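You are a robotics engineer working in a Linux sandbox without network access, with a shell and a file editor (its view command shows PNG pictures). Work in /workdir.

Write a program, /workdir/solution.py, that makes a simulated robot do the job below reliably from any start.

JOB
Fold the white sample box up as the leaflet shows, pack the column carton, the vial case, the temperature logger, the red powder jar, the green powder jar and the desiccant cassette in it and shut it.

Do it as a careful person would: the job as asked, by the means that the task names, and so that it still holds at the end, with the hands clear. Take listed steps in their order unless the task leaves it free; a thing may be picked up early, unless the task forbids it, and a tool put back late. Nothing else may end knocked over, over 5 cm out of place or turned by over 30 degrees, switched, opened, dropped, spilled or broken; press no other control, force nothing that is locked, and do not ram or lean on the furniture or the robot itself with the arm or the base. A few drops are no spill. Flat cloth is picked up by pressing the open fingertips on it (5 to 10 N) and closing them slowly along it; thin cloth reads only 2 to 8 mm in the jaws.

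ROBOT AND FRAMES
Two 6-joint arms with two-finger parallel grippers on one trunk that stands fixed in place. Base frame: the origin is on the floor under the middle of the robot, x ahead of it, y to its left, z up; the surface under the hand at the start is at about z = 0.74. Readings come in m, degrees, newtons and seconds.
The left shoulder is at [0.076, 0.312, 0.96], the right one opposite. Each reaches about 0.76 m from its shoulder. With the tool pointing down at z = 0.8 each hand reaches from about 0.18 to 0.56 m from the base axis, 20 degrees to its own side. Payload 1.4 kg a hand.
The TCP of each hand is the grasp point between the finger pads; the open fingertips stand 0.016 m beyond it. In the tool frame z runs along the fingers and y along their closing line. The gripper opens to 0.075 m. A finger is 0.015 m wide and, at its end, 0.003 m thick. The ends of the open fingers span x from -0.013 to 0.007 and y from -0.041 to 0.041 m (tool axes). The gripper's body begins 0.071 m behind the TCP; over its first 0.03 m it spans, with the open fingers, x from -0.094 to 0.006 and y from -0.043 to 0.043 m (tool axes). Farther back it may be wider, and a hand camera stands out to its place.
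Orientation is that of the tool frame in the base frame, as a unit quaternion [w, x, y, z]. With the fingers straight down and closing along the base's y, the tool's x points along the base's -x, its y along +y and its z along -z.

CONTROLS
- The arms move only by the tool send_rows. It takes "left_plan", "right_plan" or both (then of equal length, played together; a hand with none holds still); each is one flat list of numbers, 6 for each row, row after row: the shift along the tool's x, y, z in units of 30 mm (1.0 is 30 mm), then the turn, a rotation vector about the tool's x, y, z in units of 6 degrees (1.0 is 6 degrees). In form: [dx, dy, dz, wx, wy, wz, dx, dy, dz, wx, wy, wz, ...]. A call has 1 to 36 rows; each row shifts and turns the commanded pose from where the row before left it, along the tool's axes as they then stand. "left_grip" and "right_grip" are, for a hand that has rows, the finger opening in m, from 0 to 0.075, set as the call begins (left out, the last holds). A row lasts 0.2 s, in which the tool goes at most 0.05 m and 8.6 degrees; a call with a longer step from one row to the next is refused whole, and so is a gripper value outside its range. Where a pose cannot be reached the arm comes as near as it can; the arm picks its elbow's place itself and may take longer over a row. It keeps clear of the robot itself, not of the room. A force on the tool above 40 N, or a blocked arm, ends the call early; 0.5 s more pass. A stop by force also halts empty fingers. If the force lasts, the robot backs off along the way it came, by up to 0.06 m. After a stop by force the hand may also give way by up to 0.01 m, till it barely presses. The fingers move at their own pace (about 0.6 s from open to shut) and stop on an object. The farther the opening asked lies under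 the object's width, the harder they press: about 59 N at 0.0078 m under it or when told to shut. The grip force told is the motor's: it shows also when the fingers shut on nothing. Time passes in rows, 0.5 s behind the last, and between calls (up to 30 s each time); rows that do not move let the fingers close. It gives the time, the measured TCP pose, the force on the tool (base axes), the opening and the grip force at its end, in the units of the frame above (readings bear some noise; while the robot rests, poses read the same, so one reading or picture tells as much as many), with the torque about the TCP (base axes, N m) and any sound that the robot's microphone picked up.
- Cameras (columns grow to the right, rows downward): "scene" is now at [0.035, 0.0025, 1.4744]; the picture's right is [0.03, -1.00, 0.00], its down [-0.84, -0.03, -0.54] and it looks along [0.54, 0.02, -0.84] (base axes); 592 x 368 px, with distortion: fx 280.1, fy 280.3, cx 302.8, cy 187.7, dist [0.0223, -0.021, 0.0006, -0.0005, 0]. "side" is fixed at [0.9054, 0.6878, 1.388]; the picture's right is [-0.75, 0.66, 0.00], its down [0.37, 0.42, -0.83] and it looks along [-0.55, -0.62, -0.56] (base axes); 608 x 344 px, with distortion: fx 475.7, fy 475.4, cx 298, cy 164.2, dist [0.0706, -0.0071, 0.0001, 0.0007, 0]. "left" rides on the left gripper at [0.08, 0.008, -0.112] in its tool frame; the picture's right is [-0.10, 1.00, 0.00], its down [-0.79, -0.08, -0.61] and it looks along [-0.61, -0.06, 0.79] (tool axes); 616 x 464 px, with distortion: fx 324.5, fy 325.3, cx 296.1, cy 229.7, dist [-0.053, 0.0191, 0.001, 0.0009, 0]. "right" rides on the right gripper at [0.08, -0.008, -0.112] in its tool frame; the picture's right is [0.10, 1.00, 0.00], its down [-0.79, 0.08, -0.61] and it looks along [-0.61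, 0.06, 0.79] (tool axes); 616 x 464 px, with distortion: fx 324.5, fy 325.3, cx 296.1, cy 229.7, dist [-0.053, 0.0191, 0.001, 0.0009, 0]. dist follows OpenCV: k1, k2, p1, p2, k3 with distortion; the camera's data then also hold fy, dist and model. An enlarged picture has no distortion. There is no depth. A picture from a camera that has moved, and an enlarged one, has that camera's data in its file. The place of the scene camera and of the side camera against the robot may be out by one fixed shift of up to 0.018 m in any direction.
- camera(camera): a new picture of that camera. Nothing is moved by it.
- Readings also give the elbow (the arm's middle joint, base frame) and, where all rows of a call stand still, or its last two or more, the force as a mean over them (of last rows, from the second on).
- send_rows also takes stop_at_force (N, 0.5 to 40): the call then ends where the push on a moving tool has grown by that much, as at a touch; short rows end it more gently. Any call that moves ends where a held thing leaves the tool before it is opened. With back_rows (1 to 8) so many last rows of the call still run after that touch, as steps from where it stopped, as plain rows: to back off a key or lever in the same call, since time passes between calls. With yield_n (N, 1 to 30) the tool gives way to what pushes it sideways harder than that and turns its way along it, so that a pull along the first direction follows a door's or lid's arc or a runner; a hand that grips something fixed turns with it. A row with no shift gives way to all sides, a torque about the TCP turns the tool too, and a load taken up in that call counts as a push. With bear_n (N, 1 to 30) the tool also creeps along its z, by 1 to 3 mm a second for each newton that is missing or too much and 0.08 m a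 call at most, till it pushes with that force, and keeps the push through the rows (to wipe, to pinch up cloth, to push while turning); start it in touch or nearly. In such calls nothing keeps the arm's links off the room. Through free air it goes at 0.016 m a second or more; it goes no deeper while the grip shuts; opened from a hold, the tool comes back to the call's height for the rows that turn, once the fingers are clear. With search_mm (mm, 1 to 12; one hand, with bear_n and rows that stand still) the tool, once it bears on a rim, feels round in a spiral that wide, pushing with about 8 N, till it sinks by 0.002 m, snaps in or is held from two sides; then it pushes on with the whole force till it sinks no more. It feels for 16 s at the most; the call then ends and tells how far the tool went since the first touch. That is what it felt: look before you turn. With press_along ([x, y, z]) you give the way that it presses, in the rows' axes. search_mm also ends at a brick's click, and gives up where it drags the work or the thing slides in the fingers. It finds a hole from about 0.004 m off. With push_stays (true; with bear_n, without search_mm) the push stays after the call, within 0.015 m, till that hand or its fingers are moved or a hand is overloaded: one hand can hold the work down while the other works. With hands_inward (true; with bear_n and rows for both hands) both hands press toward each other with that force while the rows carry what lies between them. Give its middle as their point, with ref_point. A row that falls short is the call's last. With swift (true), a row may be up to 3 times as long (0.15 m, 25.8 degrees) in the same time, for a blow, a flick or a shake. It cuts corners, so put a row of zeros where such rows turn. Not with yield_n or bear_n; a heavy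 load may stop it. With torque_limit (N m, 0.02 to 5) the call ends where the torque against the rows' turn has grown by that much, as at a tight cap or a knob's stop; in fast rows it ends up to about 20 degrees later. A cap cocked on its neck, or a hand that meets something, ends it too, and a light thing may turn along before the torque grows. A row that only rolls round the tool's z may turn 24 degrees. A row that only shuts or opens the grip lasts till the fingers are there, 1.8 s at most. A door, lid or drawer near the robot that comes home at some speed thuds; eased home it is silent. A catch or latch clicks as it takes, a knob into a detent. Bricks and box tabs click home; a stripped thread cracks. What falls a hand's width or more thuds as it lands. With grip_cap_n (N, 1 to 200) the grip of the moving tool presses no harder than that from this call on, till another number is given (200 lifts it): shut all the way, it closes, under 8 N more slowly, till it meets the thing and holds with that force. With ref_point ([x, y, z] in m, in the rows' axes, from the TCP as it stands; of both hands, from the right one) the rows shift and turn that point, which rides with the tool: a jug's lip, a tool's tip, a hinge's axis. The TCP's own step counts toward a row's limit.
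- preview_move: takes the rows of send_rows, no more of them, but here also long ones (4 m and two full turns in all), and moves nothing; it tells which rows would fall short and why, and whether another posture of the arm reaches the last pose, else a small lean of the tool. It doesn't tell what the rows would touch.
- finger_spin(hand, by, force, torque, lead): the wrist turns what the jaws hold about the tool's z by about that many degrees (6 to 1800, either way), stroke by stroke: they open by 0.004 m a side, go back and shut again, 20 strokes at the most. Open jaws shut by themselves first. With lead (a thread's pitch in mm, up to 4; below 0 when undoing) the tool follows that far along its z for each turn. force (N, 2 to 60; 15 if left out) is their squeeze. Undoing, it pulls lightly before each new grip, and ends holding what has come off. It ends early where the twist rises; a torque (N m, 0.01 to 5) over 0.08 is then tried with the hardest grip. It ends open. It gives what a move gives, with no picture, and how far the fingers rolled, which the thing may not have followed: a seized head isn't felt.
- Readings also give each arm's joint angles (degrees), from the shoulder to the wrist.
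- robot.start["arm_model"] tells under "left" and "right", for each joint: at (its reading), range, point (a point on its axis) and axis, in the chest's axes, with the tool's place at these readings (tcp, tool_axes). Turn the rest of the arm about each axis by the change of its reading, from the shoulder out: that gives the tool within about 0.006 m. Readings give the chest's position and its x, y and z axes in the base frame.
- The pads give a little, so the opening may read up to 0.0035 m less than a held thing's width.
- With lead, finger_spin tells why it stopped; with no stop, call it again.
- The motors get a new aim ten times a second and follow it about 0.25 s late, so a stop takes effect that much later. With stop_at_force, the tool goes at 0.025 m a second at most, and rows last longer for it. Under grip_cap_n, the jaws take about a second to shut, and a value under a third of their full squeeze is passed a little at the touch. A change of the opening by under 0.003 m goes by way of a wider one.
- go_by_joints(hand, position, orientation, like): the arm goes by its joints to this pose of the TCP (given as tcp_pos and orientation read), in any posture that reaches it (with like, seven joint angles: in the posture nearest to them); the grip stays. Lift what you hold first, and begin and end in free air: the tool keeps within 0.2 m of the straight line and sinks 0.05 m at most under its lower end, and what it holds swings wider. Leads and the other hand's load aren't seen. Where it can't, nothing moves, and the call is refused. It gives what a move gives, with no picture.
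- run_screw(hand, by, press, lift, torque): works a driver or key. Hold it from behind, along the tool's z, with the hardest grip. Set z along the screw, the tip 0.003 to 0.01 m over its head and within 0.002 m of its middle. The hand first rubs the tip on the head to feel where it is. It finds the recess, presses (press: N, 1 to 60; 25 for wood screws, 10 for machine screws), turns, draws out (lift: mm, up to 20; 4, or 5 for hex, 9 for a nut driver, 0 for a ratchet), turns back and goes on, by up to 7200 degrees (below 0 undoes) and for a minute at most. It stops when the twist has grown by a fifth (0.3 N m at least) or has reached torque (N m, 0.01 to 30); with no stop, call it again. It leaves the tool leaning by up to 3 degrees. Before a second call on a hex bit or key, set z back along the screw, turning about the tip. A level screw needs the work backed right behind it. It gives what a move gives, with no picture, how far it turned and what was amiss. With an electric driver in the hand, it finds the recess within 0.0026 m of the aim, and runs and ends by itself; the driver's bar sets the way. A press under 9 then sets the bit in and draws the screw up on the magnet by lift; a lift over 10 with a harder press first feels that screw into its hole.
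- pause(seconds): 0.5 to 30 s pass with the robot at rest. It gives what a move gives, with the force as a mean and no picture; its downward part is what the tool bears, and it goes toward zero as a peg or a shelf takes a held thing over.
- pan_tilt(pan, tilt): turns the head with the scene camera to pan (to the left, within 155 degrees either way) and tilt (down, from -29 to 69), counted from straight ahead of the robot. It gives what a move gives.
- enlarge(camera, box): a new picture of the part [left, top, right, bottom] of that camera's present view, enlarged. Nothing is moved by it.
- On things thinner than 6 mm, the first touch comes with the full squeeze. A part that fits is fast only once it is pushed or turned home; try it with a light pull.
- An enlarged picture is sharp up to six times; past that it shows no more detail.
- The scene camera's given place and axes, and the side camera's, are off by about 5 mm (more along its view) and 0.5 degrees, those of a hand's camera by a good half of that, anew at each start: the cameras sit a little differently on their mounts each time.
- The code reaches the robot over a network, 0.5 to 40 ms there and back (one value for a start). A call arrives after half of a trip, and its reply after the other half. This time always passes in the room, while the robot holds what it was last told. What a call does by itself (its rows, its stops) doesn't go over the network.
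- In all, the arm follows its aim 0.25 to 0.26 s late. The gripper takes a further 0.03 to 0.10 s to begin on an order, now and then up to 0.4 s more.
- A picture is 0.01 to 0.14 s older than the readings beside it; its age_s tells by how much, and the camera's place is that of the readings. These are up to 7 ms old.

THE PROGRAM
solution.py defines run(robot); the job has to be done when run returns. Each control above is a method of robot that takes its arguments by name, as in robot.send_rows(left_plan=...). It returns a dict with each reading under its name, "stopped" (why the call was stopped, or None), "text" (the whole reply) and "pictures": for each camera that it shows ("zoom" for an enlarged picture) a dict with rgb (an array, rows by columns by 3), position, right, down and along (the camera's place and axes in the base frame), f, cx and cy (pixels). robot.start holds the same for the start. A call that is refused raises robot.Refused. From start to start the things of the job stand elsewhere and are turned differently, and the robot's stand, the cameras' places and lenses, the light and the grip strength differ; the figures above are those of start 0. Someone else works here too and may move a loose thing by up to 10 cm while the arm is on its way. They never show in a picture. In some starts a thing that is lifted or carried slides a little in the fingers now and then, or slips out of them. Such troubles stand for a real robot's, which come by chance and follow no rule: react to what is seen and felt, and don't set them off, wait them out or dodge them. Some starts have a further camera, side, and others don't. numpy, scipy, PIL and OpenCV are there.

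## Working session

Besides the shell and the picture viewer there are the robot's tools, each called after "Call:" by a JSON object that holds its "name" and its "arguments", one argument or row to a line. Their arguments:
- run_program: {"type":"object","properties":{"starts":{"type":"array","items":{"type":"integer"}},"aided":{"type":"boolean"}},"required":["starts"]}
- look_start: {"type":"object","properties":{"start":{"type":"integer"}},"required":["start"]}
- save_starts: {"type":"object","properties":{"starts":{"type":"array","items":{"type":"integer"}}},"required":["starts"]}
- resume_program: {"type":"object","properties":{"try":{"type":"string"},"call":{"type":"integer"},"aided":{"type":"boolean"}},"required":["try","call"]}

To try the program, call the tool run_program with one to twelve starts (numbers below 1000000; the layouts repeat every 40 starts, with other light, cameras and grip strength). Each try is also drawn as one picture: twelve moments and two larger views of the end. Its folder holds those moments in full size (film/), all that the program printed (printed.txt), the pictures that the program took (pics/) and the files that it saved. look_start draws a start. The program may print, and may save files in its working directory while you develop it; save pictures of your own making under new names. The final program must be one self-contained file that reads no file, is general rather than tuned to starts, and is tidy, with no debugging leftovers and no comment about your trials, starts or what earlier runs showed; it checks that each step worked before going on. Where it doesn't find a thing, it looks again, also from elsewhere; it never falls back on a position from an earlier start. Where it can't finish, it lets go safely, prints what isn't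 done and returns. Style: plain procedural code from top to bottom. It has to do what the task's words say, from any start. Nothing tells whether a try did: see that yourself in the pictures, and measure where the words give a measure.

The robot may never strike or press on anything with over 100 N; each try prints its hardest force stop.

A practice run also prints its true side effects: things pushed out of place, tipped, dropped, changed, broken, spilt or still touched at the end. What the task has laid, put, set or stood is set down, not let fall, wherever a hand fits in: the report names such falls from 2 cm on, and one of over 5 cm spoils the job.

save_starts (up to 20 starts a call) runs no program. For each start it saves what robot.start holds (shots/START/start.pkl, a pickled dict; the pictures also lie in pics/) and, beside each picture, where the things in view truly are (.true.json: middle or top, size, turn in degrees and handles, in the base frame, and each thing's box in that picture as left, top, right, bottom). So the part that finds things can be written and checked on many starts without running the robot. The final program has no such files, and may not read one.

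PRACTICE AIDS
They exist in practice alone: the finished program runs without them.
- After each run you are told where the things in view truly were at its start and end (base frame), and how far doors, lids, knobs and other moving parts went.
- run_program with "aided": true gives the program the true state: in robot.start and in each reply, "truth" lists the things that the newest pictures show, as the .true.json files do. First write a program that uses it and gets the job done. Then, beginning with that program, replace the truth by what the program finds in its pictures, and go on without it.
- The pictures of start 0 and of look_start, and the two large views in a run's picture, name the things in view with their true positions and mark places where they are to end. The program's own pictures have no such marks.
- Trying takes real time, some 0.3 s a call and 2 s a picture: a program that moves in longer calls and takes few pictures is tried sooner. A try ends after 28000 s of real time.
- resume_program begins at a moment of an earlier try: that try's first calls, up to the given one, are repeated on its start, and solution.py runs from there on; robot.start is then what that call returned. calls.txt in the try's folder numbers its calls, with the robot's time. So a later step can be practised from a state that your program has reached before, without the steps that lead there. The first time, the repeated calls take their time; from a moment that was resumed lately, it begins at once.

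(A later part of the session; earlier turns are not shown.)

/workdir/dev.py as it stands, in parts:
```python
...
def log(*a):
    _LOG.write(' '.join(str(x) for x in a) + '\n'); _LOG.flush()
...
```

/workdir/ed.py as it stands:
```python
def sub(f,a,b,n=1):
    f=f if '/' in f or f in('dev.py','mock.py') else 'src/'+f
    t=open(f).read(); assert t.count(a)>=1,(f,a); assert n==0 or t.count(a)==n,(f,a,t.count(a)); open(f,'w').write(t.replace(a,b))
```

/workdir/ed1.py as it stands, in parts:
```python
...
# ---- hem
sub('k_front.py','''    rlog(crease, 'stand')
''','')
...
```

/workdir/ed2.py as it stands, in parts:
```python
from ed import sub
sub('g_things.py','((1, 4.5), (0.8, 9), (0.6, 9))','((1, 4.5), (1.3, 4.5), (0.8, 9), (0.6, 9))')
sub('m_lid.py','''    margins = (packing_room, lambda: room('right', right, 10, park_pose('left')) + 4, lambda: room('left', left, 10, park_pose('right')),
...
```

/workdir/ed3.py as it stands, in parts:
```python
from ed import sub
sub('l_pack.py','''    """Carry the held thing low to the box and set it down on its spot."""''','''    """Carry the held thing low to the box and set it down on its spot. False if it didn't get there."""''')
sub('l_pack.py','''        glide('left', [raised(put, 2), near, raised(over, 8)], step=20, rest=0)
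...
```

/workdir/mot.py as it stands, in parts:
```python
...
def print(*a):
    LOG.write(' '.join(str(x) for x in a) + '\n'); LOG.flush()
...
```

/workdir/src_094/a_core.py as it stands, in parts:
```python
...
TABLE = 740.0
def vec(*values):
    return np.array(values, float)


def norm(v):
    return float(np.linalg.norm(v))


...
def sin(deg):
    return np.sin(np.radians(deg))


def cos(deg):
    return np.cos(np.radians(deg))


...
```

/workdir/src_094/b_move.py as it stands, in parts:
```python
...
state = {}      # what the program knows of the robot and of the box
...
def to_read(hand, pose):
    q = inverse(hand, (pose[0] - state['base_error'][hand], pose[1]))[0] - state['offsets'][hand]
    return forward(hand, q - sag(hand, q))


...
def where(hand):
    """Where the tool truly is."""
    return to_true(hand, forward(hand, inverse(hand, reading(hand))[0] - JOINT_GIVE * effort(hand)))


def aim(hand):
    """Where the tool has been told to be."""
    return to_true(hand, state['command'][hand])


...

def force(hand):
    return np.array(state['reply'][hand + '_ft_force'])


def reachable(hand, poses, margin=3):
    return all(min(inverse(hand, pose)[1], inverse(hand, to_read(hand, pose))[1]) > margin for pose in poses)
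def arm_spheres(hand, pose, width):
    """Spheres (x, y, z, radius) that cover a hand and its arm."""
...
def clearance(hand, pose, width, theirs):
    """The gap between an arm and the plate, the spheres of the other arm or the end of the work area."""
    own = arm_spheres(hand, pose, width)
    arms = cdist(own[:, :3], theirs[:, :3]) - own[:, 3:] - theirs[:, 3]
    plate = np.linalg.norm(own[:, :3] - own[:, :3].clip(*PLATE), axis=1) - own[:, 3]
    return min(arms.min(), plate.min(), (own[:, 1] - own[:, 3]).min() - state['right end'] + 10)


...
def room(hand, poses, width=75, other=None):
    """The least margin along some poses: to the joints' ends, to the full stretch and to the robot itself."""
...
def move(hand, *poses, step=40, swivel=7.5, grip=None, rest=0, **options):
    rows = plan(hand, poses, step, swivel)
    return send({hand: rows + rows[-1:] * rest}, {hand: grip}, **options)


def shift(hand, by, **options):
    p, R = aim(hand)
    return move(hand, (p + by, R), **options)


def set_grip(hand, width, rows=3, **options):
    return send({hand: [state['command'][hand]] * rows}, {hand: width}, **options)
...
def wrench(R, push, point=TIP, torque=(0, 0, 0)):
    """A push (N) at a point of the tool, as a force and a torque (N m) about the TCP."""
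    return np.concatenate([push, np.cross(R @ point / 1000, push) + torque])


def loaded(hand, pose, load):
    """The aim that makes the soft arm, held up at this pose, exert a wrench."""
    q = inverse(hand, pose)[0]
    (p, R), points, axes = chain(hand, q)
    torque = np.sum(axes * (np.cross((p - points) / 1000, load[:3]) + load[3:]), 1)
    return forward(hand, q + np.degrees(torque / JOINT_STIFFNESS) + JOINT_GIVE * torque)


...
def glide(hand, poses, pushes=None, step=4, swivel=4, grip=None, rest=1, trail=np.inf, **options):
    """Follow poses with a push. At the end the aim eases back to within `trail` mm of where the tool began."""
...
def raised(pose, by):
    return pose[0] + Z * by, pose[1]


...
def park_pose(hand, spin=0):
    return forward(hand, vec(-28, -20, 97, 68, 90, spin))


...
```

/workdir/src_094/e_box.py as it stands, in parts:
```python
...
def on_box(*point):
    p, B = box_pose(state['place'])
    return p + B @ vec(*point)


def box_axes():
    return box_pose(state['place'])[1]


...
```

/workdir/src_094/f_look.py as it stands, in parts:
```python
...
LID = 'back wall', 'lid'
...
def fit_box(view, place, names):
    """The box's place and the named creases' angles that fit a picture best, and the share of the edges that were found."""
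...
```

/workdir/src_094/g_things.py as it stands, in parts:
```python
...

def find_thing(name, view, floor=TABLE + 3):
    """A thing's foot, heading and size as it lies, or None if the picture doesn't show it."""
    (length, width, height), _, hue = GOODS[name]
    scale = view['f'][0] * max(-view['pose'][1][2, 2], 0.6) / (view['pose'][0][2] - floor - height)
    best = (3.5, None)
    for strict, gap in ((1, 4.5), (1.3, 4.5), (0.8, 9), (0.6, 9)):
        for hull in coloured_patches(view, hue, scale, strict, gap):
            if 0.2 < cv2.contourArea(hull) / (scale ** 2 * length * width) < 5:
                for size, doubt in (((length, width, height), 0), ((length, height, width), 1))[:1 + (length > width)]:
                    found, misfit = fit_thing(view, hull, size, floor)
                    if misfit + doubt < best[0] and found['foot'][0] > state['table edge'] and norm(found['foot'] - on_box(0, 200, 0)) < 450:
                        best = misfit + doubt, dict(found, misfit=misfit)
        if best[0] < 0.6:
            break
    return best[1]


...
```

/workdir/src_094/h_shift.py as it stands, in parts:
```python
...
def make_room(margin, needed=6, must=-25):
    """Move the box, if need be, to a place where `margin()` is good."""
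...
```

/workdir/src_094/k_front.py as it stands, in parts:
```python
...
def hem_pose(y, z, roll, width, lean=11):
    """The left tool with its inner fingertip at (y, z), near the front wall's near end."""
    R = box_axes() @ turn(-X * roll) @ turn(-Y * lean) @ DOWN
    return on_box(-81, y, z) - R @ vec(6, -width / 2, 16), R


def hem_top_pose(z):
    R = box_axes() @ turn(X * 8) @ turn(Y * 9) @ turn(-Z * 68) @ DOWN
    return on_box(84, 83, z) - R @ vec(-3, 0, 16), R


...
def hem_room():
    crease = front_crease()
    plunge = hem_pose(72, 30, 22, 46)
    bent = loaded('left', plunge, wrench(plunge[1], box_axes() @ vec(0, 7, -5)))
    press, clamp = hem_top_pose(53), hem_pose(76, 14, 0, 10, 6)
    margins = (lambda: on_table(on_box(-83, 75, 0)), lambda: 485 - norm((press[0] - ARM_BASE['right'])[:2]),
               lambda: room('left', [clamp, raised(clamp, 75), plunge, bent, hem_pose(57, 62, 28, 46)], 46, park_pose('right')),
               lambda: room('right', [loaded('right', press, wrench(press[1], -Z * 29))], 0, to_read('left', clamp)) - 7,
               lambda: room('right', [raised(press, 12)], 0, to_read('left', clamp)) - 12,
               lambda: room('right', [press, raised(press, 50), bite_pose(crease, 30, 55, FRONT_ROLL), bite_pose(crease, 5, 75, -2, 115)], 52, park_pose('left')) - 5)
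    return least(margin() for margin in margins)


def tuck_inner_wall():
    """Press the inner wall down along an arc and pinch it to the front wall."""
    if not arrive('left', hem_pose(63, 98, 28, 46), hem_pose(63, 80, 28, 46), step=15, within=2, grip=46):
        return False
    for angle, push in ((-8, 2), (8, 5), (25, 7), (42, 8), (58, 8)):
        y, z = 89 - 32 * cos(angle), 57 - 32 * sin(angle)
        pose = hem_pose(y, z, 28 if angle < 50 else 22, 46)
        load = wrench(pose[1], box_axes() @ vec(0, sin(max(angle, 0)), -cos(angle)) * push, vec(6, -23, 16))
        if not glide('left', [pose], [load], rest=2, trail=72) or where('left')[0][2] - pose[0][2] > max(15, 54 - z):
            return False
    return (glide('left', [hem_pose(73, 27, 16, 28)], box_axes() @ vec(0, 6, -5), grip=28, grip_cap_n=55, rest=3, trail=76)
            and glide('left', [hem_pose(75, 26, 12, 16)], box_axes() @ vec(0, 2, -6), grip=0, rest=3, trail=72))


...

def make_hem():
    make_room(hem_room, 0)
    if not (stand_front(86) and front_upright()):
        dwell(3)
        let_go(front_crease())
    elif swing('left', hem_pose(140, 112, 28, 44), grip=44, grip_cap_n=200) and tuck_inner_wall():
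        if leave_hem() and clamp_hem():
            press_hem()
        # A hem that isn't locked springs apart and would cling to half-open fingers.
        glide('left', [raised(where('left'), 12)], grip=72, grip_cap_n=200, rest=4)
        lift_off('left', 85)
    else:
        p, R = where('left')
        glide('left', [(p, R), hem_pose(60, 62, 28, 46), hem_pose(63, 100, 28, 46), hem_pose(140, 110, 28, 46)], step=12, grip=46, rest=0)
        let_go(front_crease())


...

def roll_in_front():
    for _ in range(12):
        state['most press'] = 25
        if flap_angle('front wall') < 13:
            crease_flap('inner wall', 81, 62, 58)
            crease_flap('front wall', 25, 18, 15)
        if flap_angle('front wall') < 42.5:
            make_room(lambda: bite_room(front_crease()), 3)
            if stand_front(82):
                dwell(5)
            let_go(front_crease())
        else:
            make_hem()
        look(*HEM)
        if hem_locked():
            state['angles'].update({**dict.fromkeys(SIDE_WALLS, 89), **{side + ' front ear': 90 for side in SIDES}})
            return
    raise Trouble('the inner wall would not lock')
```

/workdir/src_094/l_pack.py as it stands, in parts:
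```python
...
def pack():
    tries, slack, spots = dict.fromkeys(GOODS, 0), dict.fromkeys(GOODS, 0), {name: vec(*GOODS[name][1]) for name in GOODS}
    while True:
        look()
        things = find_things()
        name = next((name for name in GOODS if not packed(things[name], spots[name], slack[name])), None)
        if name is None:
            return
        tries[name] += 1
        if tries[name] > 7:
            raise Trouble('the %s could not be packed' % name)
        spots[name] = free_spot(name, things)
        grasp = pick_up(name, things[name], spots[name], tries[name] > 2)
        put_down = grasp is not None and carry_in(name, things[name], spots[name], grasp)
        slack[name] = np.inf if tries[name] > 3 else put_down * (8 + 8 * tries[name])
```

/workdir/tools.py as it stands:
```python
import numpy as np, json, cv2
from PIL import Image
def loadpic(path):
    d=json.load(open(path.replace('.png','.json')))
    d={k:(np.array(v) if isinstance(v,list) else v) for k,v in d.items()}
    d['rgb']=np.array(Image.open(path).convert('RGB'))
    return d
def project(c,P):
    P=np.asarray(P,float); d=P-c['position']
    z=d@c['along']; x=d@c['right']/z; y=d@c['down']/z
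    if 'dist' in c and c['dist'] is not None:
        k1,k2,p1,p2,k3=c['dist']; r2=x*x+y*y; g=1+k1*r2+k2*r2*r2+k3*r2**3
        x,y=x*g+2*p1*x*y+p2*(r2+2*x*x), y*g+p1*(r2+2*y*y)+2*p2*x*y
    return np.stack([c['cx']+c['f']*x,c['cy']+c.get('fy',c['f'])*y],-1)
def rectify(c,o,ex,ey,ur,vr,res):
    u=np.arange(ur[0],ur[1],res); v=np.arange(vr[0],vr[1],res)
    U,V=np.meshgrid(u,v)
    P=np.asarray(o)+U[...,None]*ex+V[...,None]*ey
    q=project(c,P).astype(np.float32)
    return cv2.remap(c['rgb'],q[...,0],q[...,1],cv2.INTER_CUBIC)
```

View /workdir/v/a.png

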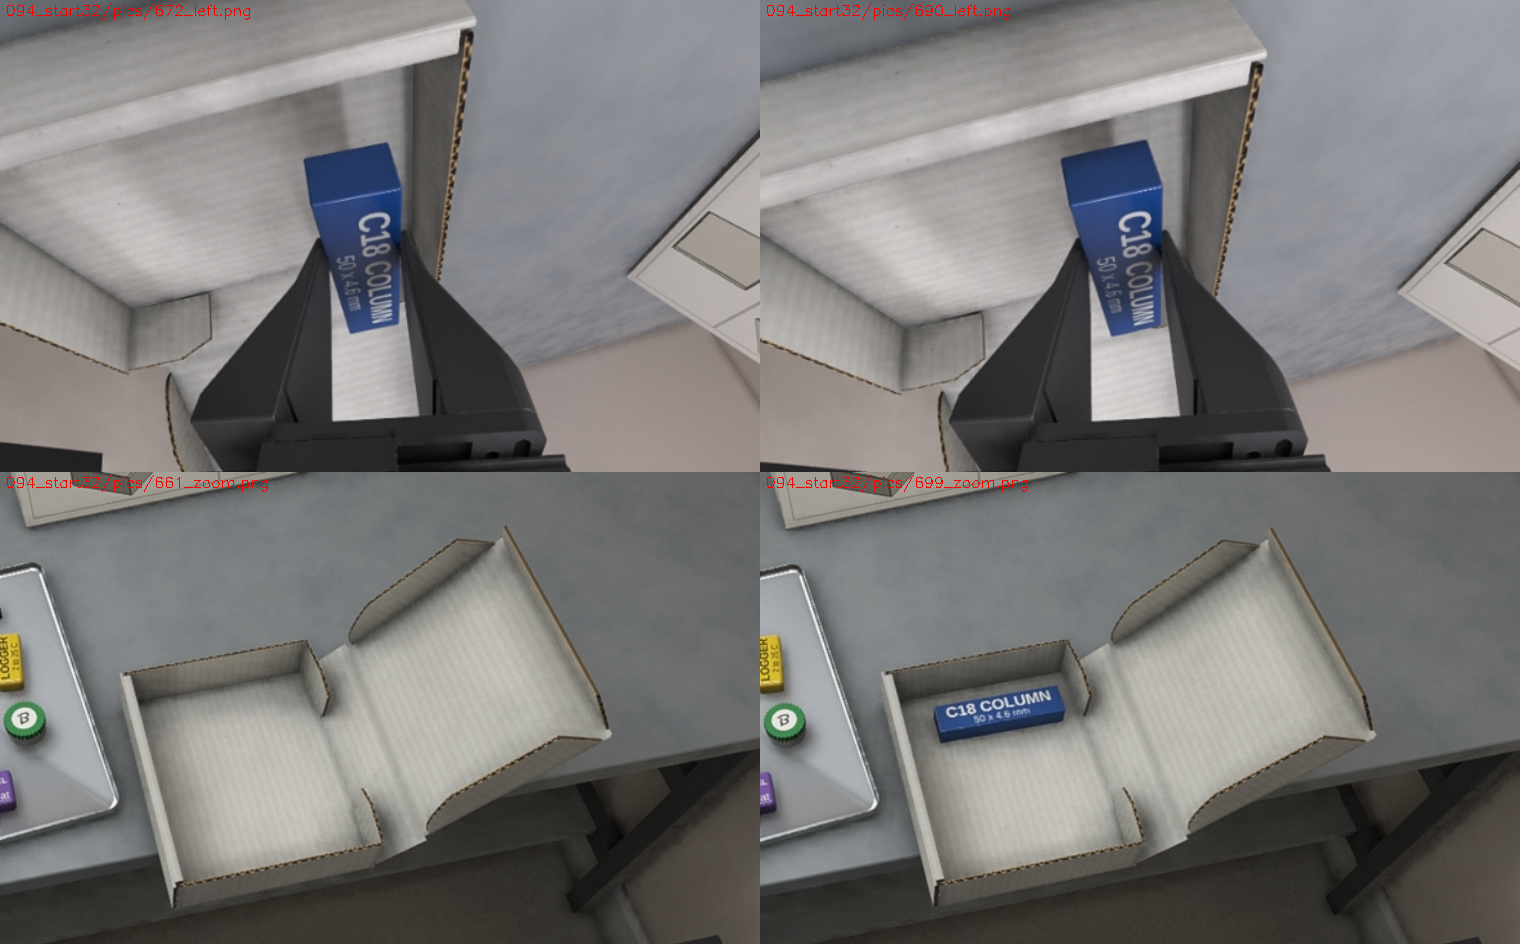

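```bash
cd /workdir && cat > t3.py <<'EOF'
from ed import sub
sub('g_things.py', "if misfit + doubt < best[0] and found['foot'][0] > state['table edge'] and norm(found['foot'] - on_box(0, 200, 0)) < 450:",
    "if misfit + doubt < best[0] and may_lie_at(found['foot']):")
sub('g_things.py', "def find_thing(name, view, floor=TABLE + 3):", '''def may_lie_at(foot):
    """Whether a place is in the box, which may overhang the table's edge, or on the table near it."""
    return norm(foot - on_box(0, 0, 0)) < 130 or (foot[0] > state['table edge'] and norm(foot - on_box(0, 200, 0)) < 450)


def find_thing(name, view, floor=TABLE + 3):''')
sub('l_pack.py', "slack[name] = np.inf if tries[name] > 3 else put_down * (8 + 8 * tries[name])",
    "slack[name] = np.inf if tries[name] > 3 else 8 + 8 * tries[name] if put_down else 11")
sub('k_front.py', """               lambda: room('left', [clamp, raised(clamp, 75), plunge, bent, hem_pose(57, 62, 28, 46)], 46, park_pose('right')),
""", """               lambda: room('left', [clamp, raised(clamp, 75), plunge, bent, hem_pose(57, 62, 28, 46)], 46, park_pose('right')),
               lambda: clearance('left', to_read('left', loaded('left', *tuck_step(25, 7))), 46, arm_spheres('right', park_pose('right'), 75)) - 9,
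""")
sub('k_front.py', """        y, z = 89 - 32 * cos(angle), 57 - 32 * sin(angle)
        pose = hem_pose(y, z, 28 if angle < 50 else 22, 46)
        load = wrench(pose[1], box_axes() @ vec(0, sin(max(angle, 0)), -cos(angle)) * push, vec(6, -23, 16))
        if not glide('left', [pose], [load], rest=2, trail=72) or where('left')[0][2] - pose[0][2] > max(15, 54 - z):
""", """        pose, load = tuck_step(angle, push)
        if not glide('left', [pose], [load], rest=2, trail=72) or where('left')[0][2] - pose[0][2] > max(15, 32 * sin(angle) - 3):
""")
sub('k_front.py', "def hem_top_pose(z):", '''def tuck_step(angle, push):
    """The left tool's pose and wrench as it presses the inner wall down, `angle` degrees along its arc."""
    pose = hem_pose(89 - 32 * cos(angle), 57 - 32 * sin(angle), 28 if angle < 50 else 22, 46)
    return pose, wrench(pose[1], box_axes() @ vec(0, sin(max(angle, 0)), -cos(angle)) * push, vec(6, -23, 16))


def hem_top_pose(z):''')
sub('k_front.py', """def make_hem():
    make_room(hem_room, 0)
""", """def make_hem(needed):
    make_room(hem_room, needed)
""")
sub('k_front.py', """def roll_in_front():
    for _ in range(12):
""", """def roll_in_front():
    needed = 0
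    for _ in range(12):
""")
sub('k_front.py', """            make_hem()
""", """            make_hem(needed)
            needed += 3
""")
EOF
python t3.py && cat > t4.py <<'EOF'
import pickle, glob, re, sys, numpy as np, time
from multiprocessing import Pool
new={}; old={}
exec(''.join(open(f).read() for f in sorted(glob.glob('src/*.py'))), new)
exec(''.join(open(f).read() for f in sorted(glob.glob('src_094/*.py'))), old)
np.set_printoptions(suppress=True, linewidth=200, precision=1)
def job(d):
    cks=sorted(glob.glob(d+'/ck_front*.pkl'))
    if not cks: return ''
    out=d[5:]
    for G in (old,new):
        s,_=pickle.load(open(cks[0],'rb')); st=G['state']; st.clear(); st.update(s)
        if st['free'].shape != G['MAP_SHAPE']: st['free'] = np.pad(st['free'], ((0, 0), (35, 0)), 'edge')
        st['reply']={'left_opening':0.046,'right_opening':0.056}
        for h in G['HANDS']:
            p,R=G['park_pose'](h); x,y,z,w=G['Rotation'].from_matrix(R).as_quat(); st['reply'][h+'_tcp_pos']=p/1000; st['reply'][h+'_orientation']=[w,x,y,z]
        pres=min(G['hem_room'](),2*(G['footing'](st['place'])-35)); t=time.time()
        goal=G['better_place'](G['hem_room'],pres,9) if pres<0 else st['place']
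        if goal is None: goal=st['place']
        st['place']=goal; out+=' | %4.0f -> %s m%.0f (%.0fs)'%(pres,goal.round(),G['hem_room'](),time.time()-t)
    return out
with Pool(6) as p:
    for r in p.map(job,sorted(glob.glob('runs/09[04]_start*'))): print(r)
EOF
nproc; timeout 200 python t4.py; sed -n '/^def fit_box/,/^def look/p' src/f_look.py
```

```text
2
090_start20 |  -17 -> [ 416. -172.   -8.] m-13 (6s) |  -17 -> [ 416. -172.   -8.] m-13 (6s)
090_start21 |  -15 -> [ 368. -200.   -8.] m13 (1s) |  -15 -> [ 380. -200.  -16.] m11 (2s)
090_start22 |  -18 -> [ 368. -228.   -8.] m14 (1s) |  -18 -> [ 368. -228.  -16.] m12 (3s)
090_start23 |  -28 -> [ 380. -200.  -16.] m10 (7s) |  -28 -> [ 380. -200.  -16.] m10 (8s)
090_start24 |  -16 -> [ 380. -228.   -8.] m9 (1s) |  -16 -> [ 368. -228.  -16.] m14 (3s)
090_start25 |  -44 -> [ 380. -200.  -16.] m11 (3s) |  -44 -> [ 380. -200.  -16.] m11 (4s)

090_start27 |  -43 -> [ 368. -228.   -8.] m13 (1s) |  -43 -> [ 380. -200.   -8.] m10 (1s)
090_start28 |  -27 -> [ 368. -228.  -16.] m10 (2s) |  -27 -> [ 368. -228.  -16.] m10 (2s)
090_start29 |   -6 -> [ 368. -200.   -8.] m12 (1s) |   -9 -> [ 380. -200.  -16.] m11 (2s)
090_start30 |  -26 -> [ 356. -228.  -16.] m11 (2s) |  -26 -> [ 356. -228.  -16.] m11 (2s)
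090_start31 |  -62 -> [ 368. -228.   -8.] m10 (1s) |  -62 -> [ 356. -228.  -16.] m15 (4s)
094_start32 |  -98 -> [ 440. -200.    0.] m-15 (5s) |  -98 -> [ 440. -200.    0.] m-15 (6s)
094_start33 |  -62 -> [ 356. -228.  -16.] m10 (3s) |  -62 -> [ 356. -228.  -16.] m10 (3s)
094_start34 |  -38 -> [ 380. -200.  -16.] m9 (8s) |  -38 -> [ 380. -200.  -16.] m9 (4s)
094_start35 |  -50 -> [ 368. -200.   -8.] m13 (1s) |  -50 -> [ 368. -200.   -8.] m13 (1s)
094_start36 |  -23 -> [ 368. -228.   -8.] m10 (1s) |  -23 -> [ 368. -228.  -16.] m10 (2s)
094_start37 |  -32 -> [ 368. -200.   -8.] m13 (1s) |  -32 -> [ 380. -200.  -16.] m12 (3s)
094_start38 |  -37 -> [ 368. -228.   -8.] m12 (1s) |  -37 -> [ 368. -228.  -16.] m13 (2s)
094_start39 |  -24 -> [ 368. -200.   -8.] m9 (1s) |  -24 -> [ 368. -200.  -16.] m12 (3s)
094_start40 |  -41 -> [ 380. -200.  -16.] m11 (3s) |  -41 -> [ 380. -200.  -16.] m11 (2s)
094_start41 |   11 -> [ 373. -213.   -7.] m11 (0s) |    4 -> [ 373. -213.   -7.] m4 (0s)
094_start42 |   -9 -> [ 368. -200.   -8.] m10 (1s) |   -9 -> [ 380. -200.  -16.] m10 (1s)
094_start43 |  -28 -> [ 356. -228.  -16.] m10 (2s) |  -28 -> [ 356. -228.  -16.] m10 (1s)
def fit_box(view, place, names):
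    """The box's place and the named creases' angles that fit a picture best, and the share of the edges that were found."""
    walls = [side + ' wall' for side in SIDES if side + ' wall' not in names and state['angles'][side + ' wall'] > 60]

    def angles(numbers):
        return {**state['angles'], **dict(zip(list(names) + walls, numbers[3:]))}

    def worth(numbers, slope, unknown=()):
        return evidence(view, slope, box_edges(view, numbers[:3], angles(numbers), unknown))[0]

    sharp, soft = slopes(view, 0.8), slopes(view, 1.5)
    place, _ = climb(lambda numbers: worth(numbers, sharp, moved_by(names)), place, (2, 2, 0.6))
    options = sorted(likely_angles(names), key=lambda option: -worth(vec(*place, *option), soft)) if names else [()]
    starts = []
    for option in options[:40]:
        if len(starts) < 3 and all(norm(np.subtract(option, other)) > 7 for other in starts):
            starts.append(option)
    fits = [climb(lambda numbers: worth(numbers, sharp), vec(*place, *option), (1, 1, 0.3) + (2,) * len(names)) for option in starts]
    numbers = vec(*max(fits, key=lambda fit: fit[1])[0], *(state['angles'][wall] for wall in walls))
    numbers, value = climb(lambda numbers: worth(numbers, sharp), numbers, (1, 1, 0.3) + (1,) * len(names) + (3,) * len(walls))
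    return numbers[:3], angles(numbers), value / box_edges(view, numbers[:3], angles(numbers))[2].sum()


def box_view(place, reach, names=()):
    """An enlarged picture of the box and of `reach` mm round it."""
    corners = np.vstack([panel_corners(name, place) for name in PANELS])
    if 'lid' in names:
        corners = np.vstack([corners] + [on_box(x, y, z) for x in (-100, 100) for y, z in ((-260, 170), (-90, 215), (90, 60))])
    return scene_view(np.vstack([corners + vec(x, y, 15) for x in (-reach, reach) for y in (-reach, reach)]))


def look(*names, expected=None):
```

```bash
cd /workdir && python - <<'EOF'
from ed import sub
sub('k_front.py', "arm_spheres('right', park_pose('right'), 75)) - 9,", "arm_spheres('right', park_pose('right'), 75)) - 6,")
EOF
cat > t5.py <<'EOF'
from off import *
import re
from multiprocessing import Pool
def job(d):
    ck=sorted(glob.glob(d+'/ck_s7_*.pkl')) or sorted(glob.glob(d+'/ck_trouble*.pkl'))
    if not ck or not glob.glob(d+'/ck_s6_*'): return ''
    s,n=pickle.load(open(ck[0],'rb')); state.clear(); state.update(s)
    L=open(d+'/log.txt').read()
    k=max(int(x) for x in re.findall(r'look #(\d+)',L) if int(x)<=n)
    r=pickle.load(open(d+'/looks/%04d.pkl'%k,'rb')); v=r['view']
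    pic=dict(v)
    v['gray']=make_gray(v) if 'make_gray' in globals() else None
    return v,r,d
import inspect
print(open('src/c_cam.py').read().split('def make_view')[1][:700])
EOF
python t5.py
```

```text
(picture, pose):
    rgb = np.asarray(picture['rgb'])
    dist = picture.get('dist')
    return dict(rgb=rgb, gray=cv2.GaussianBlur(rgb.astype(np.float32).mean(2), (0, 0), 0.7), pose=pose,
                f=vec(picture['f'], picture.get('fy') or picture['f']), centre=vec(picture['cx'], picture['cy']),
                dist=np.zeros(5) if dist is None else np.asarray(dist, float))


def hand_camera_pose(hand, tool, error=None):
    return nudged(compose(tool, state['mount'][hand]), state['mount_error'][hand] if error is None else error)


def hand_view(hand):
    picture = state['robot'].camera(camera=hand)['pictures'][hand]
    read = compose(given_pose(picture), invert(state['mount'][hand]))
```

```bash
cd /workdir && cat > t5.py <<'EOF'
from off import *
import re
from multiprocessing import Pool
def job(d):
    ck=sorted(glob.glob(d+'/ck_s7_*.pkl')) or sorted(glob.glob(d+'/ck_trouble*.pkl'))
    if not ck or not glob.glob(d+'/ck_s6_*'): return ''
    s,n=pickle.load(open(ck[0],'rb')); state.clear(); state.update(s)
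    L=open(d+'/log.txt').read()
    k=max(int(x) for x in re.findall(r'look #(\d+)',L) if int(x)<=n)
    r=pickle.load(open(d+'/looks/%04d.pkl'%k,'rb')); v=r['view']
    v['gray']=cv2.GaussianBlur(v['rgb'].astype(np.float32).mean(2), (0, 0), 0.7)
    f,a,sh=fit_box(v,state['place'],LID)
    return '%s was B%.0f L%.0f %.2f now B%.0f L%.0f %.2f d%s'%(d[5:],state['angles']['back wall'],state['angles']['lid'],state['share'],a['back wall'],a['lid'],sh,(f-state['place']).round())
with Pool(2) as p:
    for r in p.map(job,sorted(glob.glob('runs/094_start*')+glob.glob('runs/090_start2[1-5]'))): print(r)
EOF
timeout 100 python t5.py
```

```text
multiprocessing.pool.RemoteTraceback: 
"""
Traceback (most recent call last):
  File "/workdir/t5.py", line 12, in job
    f,a,sh=fit_box(v,state['place'],LID)
           ~~~~~~~^^^^^^^^^^^^^^^^^^^^^^
  File "/workdir/src/f_look.py", line 152, in fit_box
    sharp, soft = slopes(view, 0.8), slopes(view, 1.5)
                  ~~~~~~^^^^^^^^^^^
  File "/workdir/src/f_look.py", line 83, in slopes
    for *middle, radius in np.vstack([arm_spheres(hand, where(hand), opening(hand)) for hand in HANDS]):
                                                        ~~~~~^^^^^^
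  File "/workdir/src/b_move.py", line 40, in where
    return to_true(hand, forward(hand, inverse(hand, reading(hand))[0] - JOINT_GIVE * effort(hand)))
                                                     ~~~~~~~^^^^^^
  File "/workdir/src/b_move.py", line 16, in reading
    reply = state['reply']
            ~~~~~^^^^^^^^^
KeyError: 'reply'
"""

The above exception was the direct cause of the following exception:

Traceback (most recent call last):
  File "/workdir/t5.py", line 15, in <module>
    for r in p.map(job,sorted(glob.glob('runs/094_start*')+glob.glob('runs/090_start2[1-5]'))): print(r)
             ~~~~~^^^^^^^^^^^^^^^^^^^^^^^^^^^^^^^^^^^^^^^^^^^^^^^^^^^^^^^^^^^^^^^^^^^^^^^^^^^^
KeyError: 'reply'
```

```bash
cd /workdir && python - <<'EOF'
s=open('t5.py').read()
s=s.replace("    f,a,sh=","    globals()['where']=park_pose; import off; off.where=park_pose; off.opening=lambda h:40\n    f,a,sh=")
open('t5.py','w').write(s)
EOF
timeout 100 python t5.py; cat src/d_blank.py
```

```text
090_start21 was B45 L2 0.07 now B44 L0 0.13 d[0. 3. 1.]
090_start22 was B45 L-2 0.25 now B40 L2 0.27 d[0. 2. 1.]
090_start23 was B45 L-2 0.23 now B45 L-5 0.31 d[0. 1. 0.]
090_start24 was B45 L-2 0.30 now B45 L-3 0.37 d[0. 0. 1.]
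090_start25 was B45 L-1 0.22 now B45 L-3 0.27 d[0. 1. 0.]
094_start32 was B45 L0 0.15 now B45 L-4 0.25 d[0. 2. 1.]
094_start33 was B45 L-2 0.20 now B45 L-4 0.26 d[0. 1. 0.]
094_start34 was B45 L-3 0.29 now B45 L-4 0.32 d[ 0. -0.  0.]
094_start35 was B45 L1 0.25 now B45 L2 0.24 d[ 0. -1. -0.]
094_start36 was B45 L-2 0.37 now B45 L-3 0.39 d[0. 1. 0.]
094_start37 was B45 L-3 0.22 now B45 L-4 0.26 d[0. 0. 0.]

094_start39 was B40 L6 0.26 now B40 L4 0.27 d[0. 2. 0.]
094_start40 was B45 L-0 0.17 now B45 L-2 0.26 d[-0.  4.  0.]
094_start41 was B45 L-3 0.22 now B45 L-4 0.26 d[0. 1. 0.]
094_start42 was B45 L-2 0.36 now B45 L-1 0.36 d[0. 0. 0.]
094_start43 was B45 L0 0.34 now B46 L-2 0.35 d[0. 0. 0.]


# ---------------------------------------------------------------- the flat blank
# Box frame: the origin is on the table under the middle of the bottom, +y points to the front wall.

CARD = 2.6
OUTLINE = [[(0, 186.7), (39, 186.7)], [(40, 189.7), (72, 189.7)], [(73, 186.7), (96.2, 186.7), (99.1, 141.4)],
           [(105, 142.2), (138.1, 142.2), (148.1, 122.1), (148.1, 85)], [(150, 84.6), (150, -84.6)],
           [(148.1, -85), (148.1, -121), (138, -140.9), (105, -140.9)],
           [(109.2, -146.1), (125, -163.2), (137.4, -186.6), (137.4, -278.3), (98.1, -293.8)],
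           [(92.1, -302.2), (80.8, -340.4), (0, -340.4)]]


def box_pose(place):
    """The box frame for a place (x, y, turn)."""
    return vec(place[0], place[1], TABLE), turn(Z * place[2])


def outline_points(step):
    """Points on the top edge of the flat blank, and the outward normals there."""
    points, normals = [], []
    for line in OUTLINE:
        for a, b in zip(np.array(line[:-1], float), np.array(line[1:], float)):
            along = unit(b - a)
            for s in np.arange(3, norm(b - a) - 2, step):
                for side in (1, -1):
                    x, y = a + along * s
                    points.append((side * x, y, CARD))
                    normals.append((-side * along[1], along[0], 0))
    return np.array(points), np.array(normals)


def match_blank(view, middle, spread, turns, size):
    """The place of the flat blank that best fits a picture's edges, and the share of its outline that was found."""
    points, normals = outline_points(size)
    pad = int(380 / size)
    count = np.ceil(np.asarray(spread) / size).astype(int)
    corner = np.asarray(middle[:2], float) - (count + pad) * size
    flat, seen = overhead(view, view['gray'], corner, tuple(2 * (count + pad) + 1), size, TABLE + CARD)
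    flat = cv2.GaussianBlur(np.log(np.maximum(flat, 70)), (0, 0), 1.2)
    slope = np.stack(np.gradient(flat), -1)
    slope *= (cv2.erode(seen.astype(np.uint8), np.ones((7, 7))) / (np.linalg.norm(slope, axis=-1) + 0.02))[..., None]
    best = (-1, None)
    for angle in turns:
        R = turn(Z * angle)
        score = np.zeros(2 * count + 1, np.float32)
        for (i, j), normal in zip(np.round(points @ R.T / size)[:, :2].astype(int) + pad, (normals @ R.T)[:, :2]):
            score -= slope[i:i + score.shape[0], j:j + score.shape[1]] @ normal
        peak = np.unravel_index(np.argmax(score), score.shape)
        if score[peak] > best[0]:
            best = score[peak], vec(*(corner + (np.array(peak) + pad) * size), angle)
    return best[1], best[0] / len(points)


def outline_edges(view, pose, points, normals, reach):
    """Where the picture steps from card to table near the projected outline."""
    pixels = project(view, points, pose)
    along = project(view, points + np.cross(normals, Z), pose) - pixels
    across = np.stack([along[:, 1], -along[:, 0]], 1) / (np.linalg.norm(along, axis=1)[:, None] + 1e-9)
    across *= np.sign(np.sum(across * (project(view, points + normals, pose) - pixels), 1))[:, None]
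    steps = np.arange(-reach - 3, reach + 3.01, 0.5)
    probes = pixels[:, None] + steps[None, :, None] * across[:, None]
    levels = map_coordinates(view['gray'], [probes[..., 1], probes[..., 0]], order=1, mode='nearest')
    drop = levels[:, :-2] - levels[:, 2:]
    drop[:, :6] = drop[:, -6:] = 0
    i, k = np.arange(len(points)), np.clip(np.argmax(drop, 1), 6, drop.shape[1] - 7)
    a, b, c = drop[i, k - 1], drop[i, k], drop[i, k + 1]
    offset = steps[k + 1] + 0.5 * np.clip(0.5 * (a - c) / np.minimum(a - 2 * b + c, -1e-6), -1, 1)
    inside, outside = levels[i, k - 4], levels[i, k + 7]
    found = np.all((pixels > 4) & (pixels < np.array(view['gray'].shape[::-1]) - 5), 1) & ((points - pose[0]) @ pose[1][:, 2] > 50)
    found &= (b > 0.04 * inside) & (outside > 0.4 * inside) & (inside > 110)
    return pixels + offset[:, None] * across, across, found


def sight_blank(view, place, reaches=(12, 8, 5, 3, 2)):
    """The camera's pose in the box frame from the blank's outline, its information matrix, and the count of fitting points."""
    points, normals = outline_points(4)
    first = compose(invert(box_pose(place)), view['pose'])
    prior = np.diag(1 / vec(20, 20, 20, 4, 4, 4) ** 2)
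    change = np.zeros(6)
    for reach in np.repeat(reaches, 2):
        edges, across, found = outline_edges(view, nudged(first, change), points, normals, reach)
        scale = max(reach / 4, 0.5)

        def miss(x):
            return np.sum((project(view, points[found], nudged(first, x)) - edges[found]) * across[found], 1)

        for _ in range(4):
            r = miss(change)
            J = np.stack([(miss(change + e * 0.01) - r) / 0.01 for e in np.eye(6)], 1)
            weight = 1 / (1 + (r / scale) ** 2) ** 2 / scale ** 2
            information = J.T @ (J * weight[:, None]) + prior
            change = change - np.linalg.solve(information, J.T @ (weight * r) + prior @ change)
    return nudged(first, change), information, int(np.sum(np.abs(r) < 1))


def find_blank():
    """Look for the blank with the scene camera."""
    for head in ((-12, 60), (-30, 55), (10, 55)):
        state['reply'] = state['robot'].pan_tilt(pan=head[0], tilt=head[1])
        place, share = match_blank(scene_view(), (430, -170), (220, 300), range(-60, 61, 3), 5)
        if share > 0.3:
            return place
    raise Trouble('the flat box was not found')


def blank_corners(place):
    p, R = box_pose(place)
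    return p + np.array([(x, y, 0) for x in (-170, 170) for y in (210, -360)]) @ R.T


def adjust(sightings, place):
    """Fit the arms' errors, the hand cameras' mounts and the blank's place to sightings of the blank."""
    spread = np.concatenate([vec(1.2, 0.8, 0.8, 2, 2, 3.5), vec(2, 2, 4, 0.4, 0.4, 0.3), vec(4, 4, 4)] * 2 + [vec(25, 25, 3)])
    usual = {hand: inverse(hand, (vec(400, -250 * MIRROR[hand], 830), DOWN))[0] for hand in HANDS}
    joints = [inverse(view['hand'], view['read'])[0] for view, _, _ in sightings]
    joints = [q + sag(sighting[0]['hand'], q) for q, sighting in zip(joints, sightings)]
    roots = [np.linalg.cholesky(np.linalg.inv(np.linalg.inv(information) * 2 + np.diag(vec(0.5, 0.5, 0.5, 0.12, 0.12, 0.12) ** 2))).T
             for _, _, information in sightings]

    def unpack(x):
        return {hand: (own[:6], own[6:12], own[12:] + forward(hand, usual[hand])[0] - forward(hand, usual[hand] + own[:6])[0])
                for hand, own in zip(HANDS, (x[:15], x[15:30]))}

    def misses(x):
        errors, out = unpack(x), []
        for (view, seen, _), q, root in zip(sightings, joints, roots):
            offsets, mount, base = errors[view['hand']]
            p, R = forward(view['hand'], q + offsets)
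            camera = hand_camera_pose(view['hand'], (p + base, R), mount)
            out.append(root @ difference(seen, compose(invert(box_pose(place + x[30:])), camera)))
        return np.concatenate(out + [x / spread])

    fit = least_squares(misses, np.zeros(33), loss='soft_l1', f_scale=2, x_scale=spread, xtol=1e-4, ftol=1e-4)
    for hand, errors in unpack(fit.x).items():
        state['offsets'][hand], state['mount_error'][hand], state['base_error'][hand] = errors
    return place + fit.x[30:], np.linalg.norm(fit.fun[:-33].reshape(-1, 6), axis=1)


def looking_pose(hand, target, R, distance):
    """The tool's pose, turned as R, whose camera sees the target above the fingertips."""
    return target - R @ unit(vec(-0.3, 0, 0.95)) * distance - R @ state['mount'][hand][0], R


def survey(place):
    """Pictures of the blank from several postures of each arm."""
    postures = {'right': [(-25, -10, -60, 0, -170), (-5, 15, 20, -40, -120), (5, -15, -70, 20, -110), (0, -35, 0, 70, -60), (30, 0, 0, 0, 40),
                          (25, -20, 60, 20, 90), (0, -10, 80, 30, 110)],
                'left': [(-15, -10, -120, -10, 100), (-30, -5, -85, 0, 20), (-50, -10, -100, 0, 0), (-20, -25, -30, 40, 90), (-45, 10, -20, -20, 80),
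                         (-35, -20, 10, 40, 70)]}
    views = []
    p, B = box_pose(place)
    for hand in ('right', 'left'):
        for lean_x, lean_y, spin, x, y in postures[hand]:
            R = turn(X * lean_x) @ turn(Y * lean_y) @ turn(Z * spin) @ DOWN
            pose = looking_pose(hand, p + B @ vec(x, y, 0), R, 290)
            pose[0][0] = max(pose[0][0], 290)
            pose[0][2] = max(pose[0][2], TABLE + 100)
            toward = unit((ARM_BASE[hand] - pose[0]) * vec(1, 1, 0))
            options = [(pose[0] + toward * back, R) for back in range(0, 121, 20)]
            pose = next((option for option in options if reachable(hand, [option], 6)), None)
            if pose is not None and swing(hand, pose, rest=2, grip=75):
                views.append(hand_view(hand))
        park(hand)
    return views


def sighting(view, place, spread):
    """Find the blank's outline in a hand camera's picture; the camera may be turned by up to `spread` degrees from its expected pose."""
    expected = view['pose'] = hand_camera_pose(view['hand'], to_true(view['hand'], view['read']))
    p, R = compose(invert(expected), box_pose(place))
    points, normals = outline_points(7)
    points, normals, origin = p + points @ R.T, normals @ R.T, (np.zeros(3), np.eye(3))
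    across = project(view, points + normals, origin) - project(view, points, origin)
    along = project(view, points + np.cross(normals, R[:, 2]), origin) - project(view, points, origin)
    square = along[:, ::-1] * vec(1, -1)
    across = square * (np.sign(np.sum(square * across, 1)) / (np.linalg.norm(square, axis=1) + 1e-9))[:, None]
    slope = np.stack(np.gradient(cv2.GaussianBlur(np.log(view['gray'] + 10), (0, 0), 3))[::-1], -1)
    bright = cv2.erode(view['gray'], np.ones((13, 13))) > 0.33 * np.percentile(view['gray'], 95)
    slope *= (bright / (np.linalg.norm(slope, axis=-1) + 0.012))[..., None]
    steps = np.arange(-spread, spread + 0.1)
    turns = Rotation.from_rotvec([(a, b, c) for a in steps for b in steps for c in steps[::2]], degrees=True).as_matrix()
    pixels = project(view, points @ turns, origin).astype(np.float32)
    found = cv2.remap(slope.astype(np.float32), pixels[..., 0], pixels[..., 1], cv2.INTER_LINEAR)
    view['pose'] = expected[0], expected[1] @ turns[np.argmin(np.sum(found * across, (1, 2)))]
    seen, information, count = sight_blank(view, place)
    return (view, seen, information), count


def calibrate(views, guess):
    """Learn the true errors of the arms and of their cameras. Gives the blank's place and the sightings that agree."""
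    place, sightings = guess, []
    for hand in HANDS:
        state['offsets'][hand], state['mount_error'][hand], state['base_error'][hand] = np.zeros(6), np.zeros(6), np.zeros(3)
    for hand in ('right', 'left'):
        first = sorted((sighting(view, place, 10) for view in views if view['hand'] == hand), key=lambda found: -found[1])
        sightings += [found for found, count in first[:4] if count > 90]
        if sightings:
            place, _ = adjust(sightings, guess)
    for limit in (12, 6):
        sightings = [found for found, count in (sighting(view, place, 4) for view in views) if count > 80]
        if not sightings:
            break
        place, misses = adjust(sightings, guess)
        sightings = [found for found, miss in zip(sightings, misses) if miss < limit]
    if sightings:
        place, _ = adjust(sightings, guess)
    return place, sightings
```

```bash
cd /workdir && cat src/*.py > solution.py && python -m py_compile solution.py && python -m pyflakes solution.py 2>&1 | head; timeout 170 python mock.py "[3]" 2>&1 | tail -5; cat src/*.py > solution.py; cp -r src src_095; grep -n "#" solution.py | grep -v -- "-----" | cut -c1-170
```

```text
python3.13: No module named pyflakes
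3 edge 272.0 tray 104 [431, -240, 2]  [380, -200, -16]=12 [392, -116, 8] [392, -116, 8]=9   shifts 3
      
9:# Lengths are in mm and angles in degrees. A pose is a pair (position, rotation matrix).
69:JOINT_GIVE = vec(0, 0.04, -0.04, 0.65, 0.35, 0)       # degrees per N m, not seen by the encoders
70:JOINT_STIFFNESS = vec(75, 75, 75, 11, 11, 11)          # N m per radian
71:JOINT_LAG = vec(0.15, 0.6, 0.45, 0.2, 0.35, 0.28)     # degrees that friction keeps a joint short of its aim
135:PLATE = vec(-200, -450, 835), vec(164, 450, 880)      # the robot's base plate
137:state = {}      # what the program knows of the robot and of the box
476:# A view is a dict with a picture, its lens and the camera's true pose (columns: right, down, along).
555:# Box frame: the origin is on the table under the middle of the bottom, +y points to the front wall.
820:# The hinged model's cut edges and folds are laid over a picture; the state that meets the most of its edges is the true one.
824:STEP, DARKER, FLUTES = range(3)     # an edge shows as a step either way, as a step into the dark, or as the brown line of the cut board
871:    # Take out what the other panels or the robot's plate hide.
1084:# For each: its length, width and height, its place on the box's bottom (where it lies along y), and its hue in degrees.
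1182:HANDY = vec(395, -200, 0)       # where both arms reach the box best
1295:# One finger pins the card behind the crease, the other catches the flap's edge; the hand rolls and closes.
1296:# A crease springs back to a fixed share of the angle that it was held at.
1300:FLEX = 2.8      # fingertips that bear down stand so much farther out than they are read
1363:    # A call may only end with the arm trailing its aim by a modest way.
1450:    # Seen from the front, a half-raised far flap can't be told from a lower one.
1480:        # The ears scrape on the bottom from here on, so the outer finger has to bear the load.
1583:# The right hand holds the front wall upright, the left one tucks the inner wall down round the ears and clamps it,
1584:# and the right one presses the wall top until the tabs click into their slots.
1707:        # A hem that isn't locked springs apart and would cling to half-open fingers.
2049:    # If the box has slid away, the flap's edge stands on the wall top; the fingertips then go down to that edge and push it off.
```

```bash
cd /workdir && diff -r src_094 src; python - <<'EOF'
import ast,builtins
t=ast.parse(open('solution.py').read())
defs={n.name for n in ast.walk(t) if isinstance(n,(ast.FunctionDef,ast.ClassDef))}
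stores={n.id for n in ast.walk(t) if isinstance(n,ast.Name) and isinstance(n.ctx,ast.Store)}|{a.arg for n in ast.walk(t) if isinstance(n,ast.arguments) for a in n.args+n.kwonlyargs+[x for x in (n.vararg,n.kwarg) if x]}
imps={a.asname or a.name for n in ast.walk(t) if isinstance(n,(ast.Import,ast.ImportFrom)) for a in n.names}
loads={n.id for n in ast.walk(t) if isinstance(n,ast.Name) and isinstance(n.ctx,ast.Load)}
print('undefined',loads-defs-stores-imps-set(dir(builtins)))
top={n.name for n in t.body if isinstance(n,ast.FunctionDef)}|{x.id for n in t.body if isinstance(n,ast.Assign) for x in ast.walk(n) if isinstance(x,ast.Name) and isinstance(x.ctx,ast.Store)}|imps
print('unused',top-loads)
EOF
```

```text
diff -r src_094/g_things.py src/g_things.py
60a61,65
> def may_lie_at(foot):
>     """Whether a place is in the box, which may overhang the table's edge, or on the table near it."""
>     return norm(foot - on_box(0, 0, 0)) < 130 or (foot[0] > state['table edge'] and norm(foot - on_box(0, 200, 0)) < 450)
> 
> 
71c76
<                     if misfit + doubt < best[0] and found['foot'][0] > state['table edge'] and norm(found['foot'] - on_box(0, 200, 0)) < 450:
---
>                     if misfit + doubt < best[0] and may_lie_at(found['foot']):
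diff -r src_094/k_front.py src/k_front.py
42a43,48
> def tuck_step(angle, push):
>     """The left tool's pose and wrench as it presses the inner wall down, `angle` degrees along its arc."""
>     pose = hem_pose(89 - 32 * cos(angle), 57 - 32 * sin(angle), 28 if angle < 50 else 22, 46)
>     return pose, wrench(pose[1], box_axes() @ vec(0, sin(max(angle, 0)), -cos(angle)) * push, vec(6, -23, 16))
> 
> 
62a69
>                lambda: clearance('left', to_read('left', loaded('left', *tuck_step(25, 7))), 46, arm_spheres('right', park_pose('right'), 75)) - 6,
74,77c81,82
<         y, z = 89 - 32 * cos(angle), 57 - 32 * sin(angle)
<         pose = hem_pose(y, z, 28 if angle < 50 else 22, 46)
<         load = wrench(pose[1], box_axes() @ vec(0, sin(max(angle, 0)), -cos(angle)) * push, vec(6, -23, 16))
<         if not glide('left', [pose], [load], rest=2, trail=72) or where('left')[0][2] - pose[0][2] > max(15, 54 - z):
---
>         pose, load = tuck_step(angle, push)
>         if not glide('left', [pose], [load], rest=2, trail=72) or where('left')[0][2] - pose[0][2] > max(15, 32 * sin(angle) - 3):
115,116c120,121
< def make_hem():
<     make_room(hem_room, 0)
---
> def make_hem(needed):
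>     make_room(hem_room, needed)
137a143
>     needed = 0
149c155,156
<             make_hem()
---
>             make_hem(needed)
>             needed += 3
diff -r src_094/l_pack.py src/l_pack.py
162c162
<         slack[name] = np.inf if tries[name] > 3 else put_down * (8 + 8 * tries[name])
---
>         slack[name] = np.inf if tries[name] > 3 else 8 + 8 * tries[name] if put_down else 11
undefined set()
unused {'force', 'shift', 'run', '_'}
```

```bash
cd /workdir && python - <<'EOF'
from ed import sub
sub('b_move.py', '''def force(hand):
    return np.array(state['reply'][hand + '_ft_force'])


''', '')
sub('b_move.py', '''def shift(hand, by, **options):
    p, R = aim(hand)
    return move(hand, (p + by, R), **options)


''', '')
EOF
echo "def force(hand): return np.array(state['reply'][hand + '_ft_force'])" >> dev.py
cat src/*.py > solution.py && python -m py_compile solution.py && grep -nE "\b(force|shift)\(" solution.py; rm -rf src_095; cp -r src src_095; cp solution.py final_095.py
```

```text
(no output)
```

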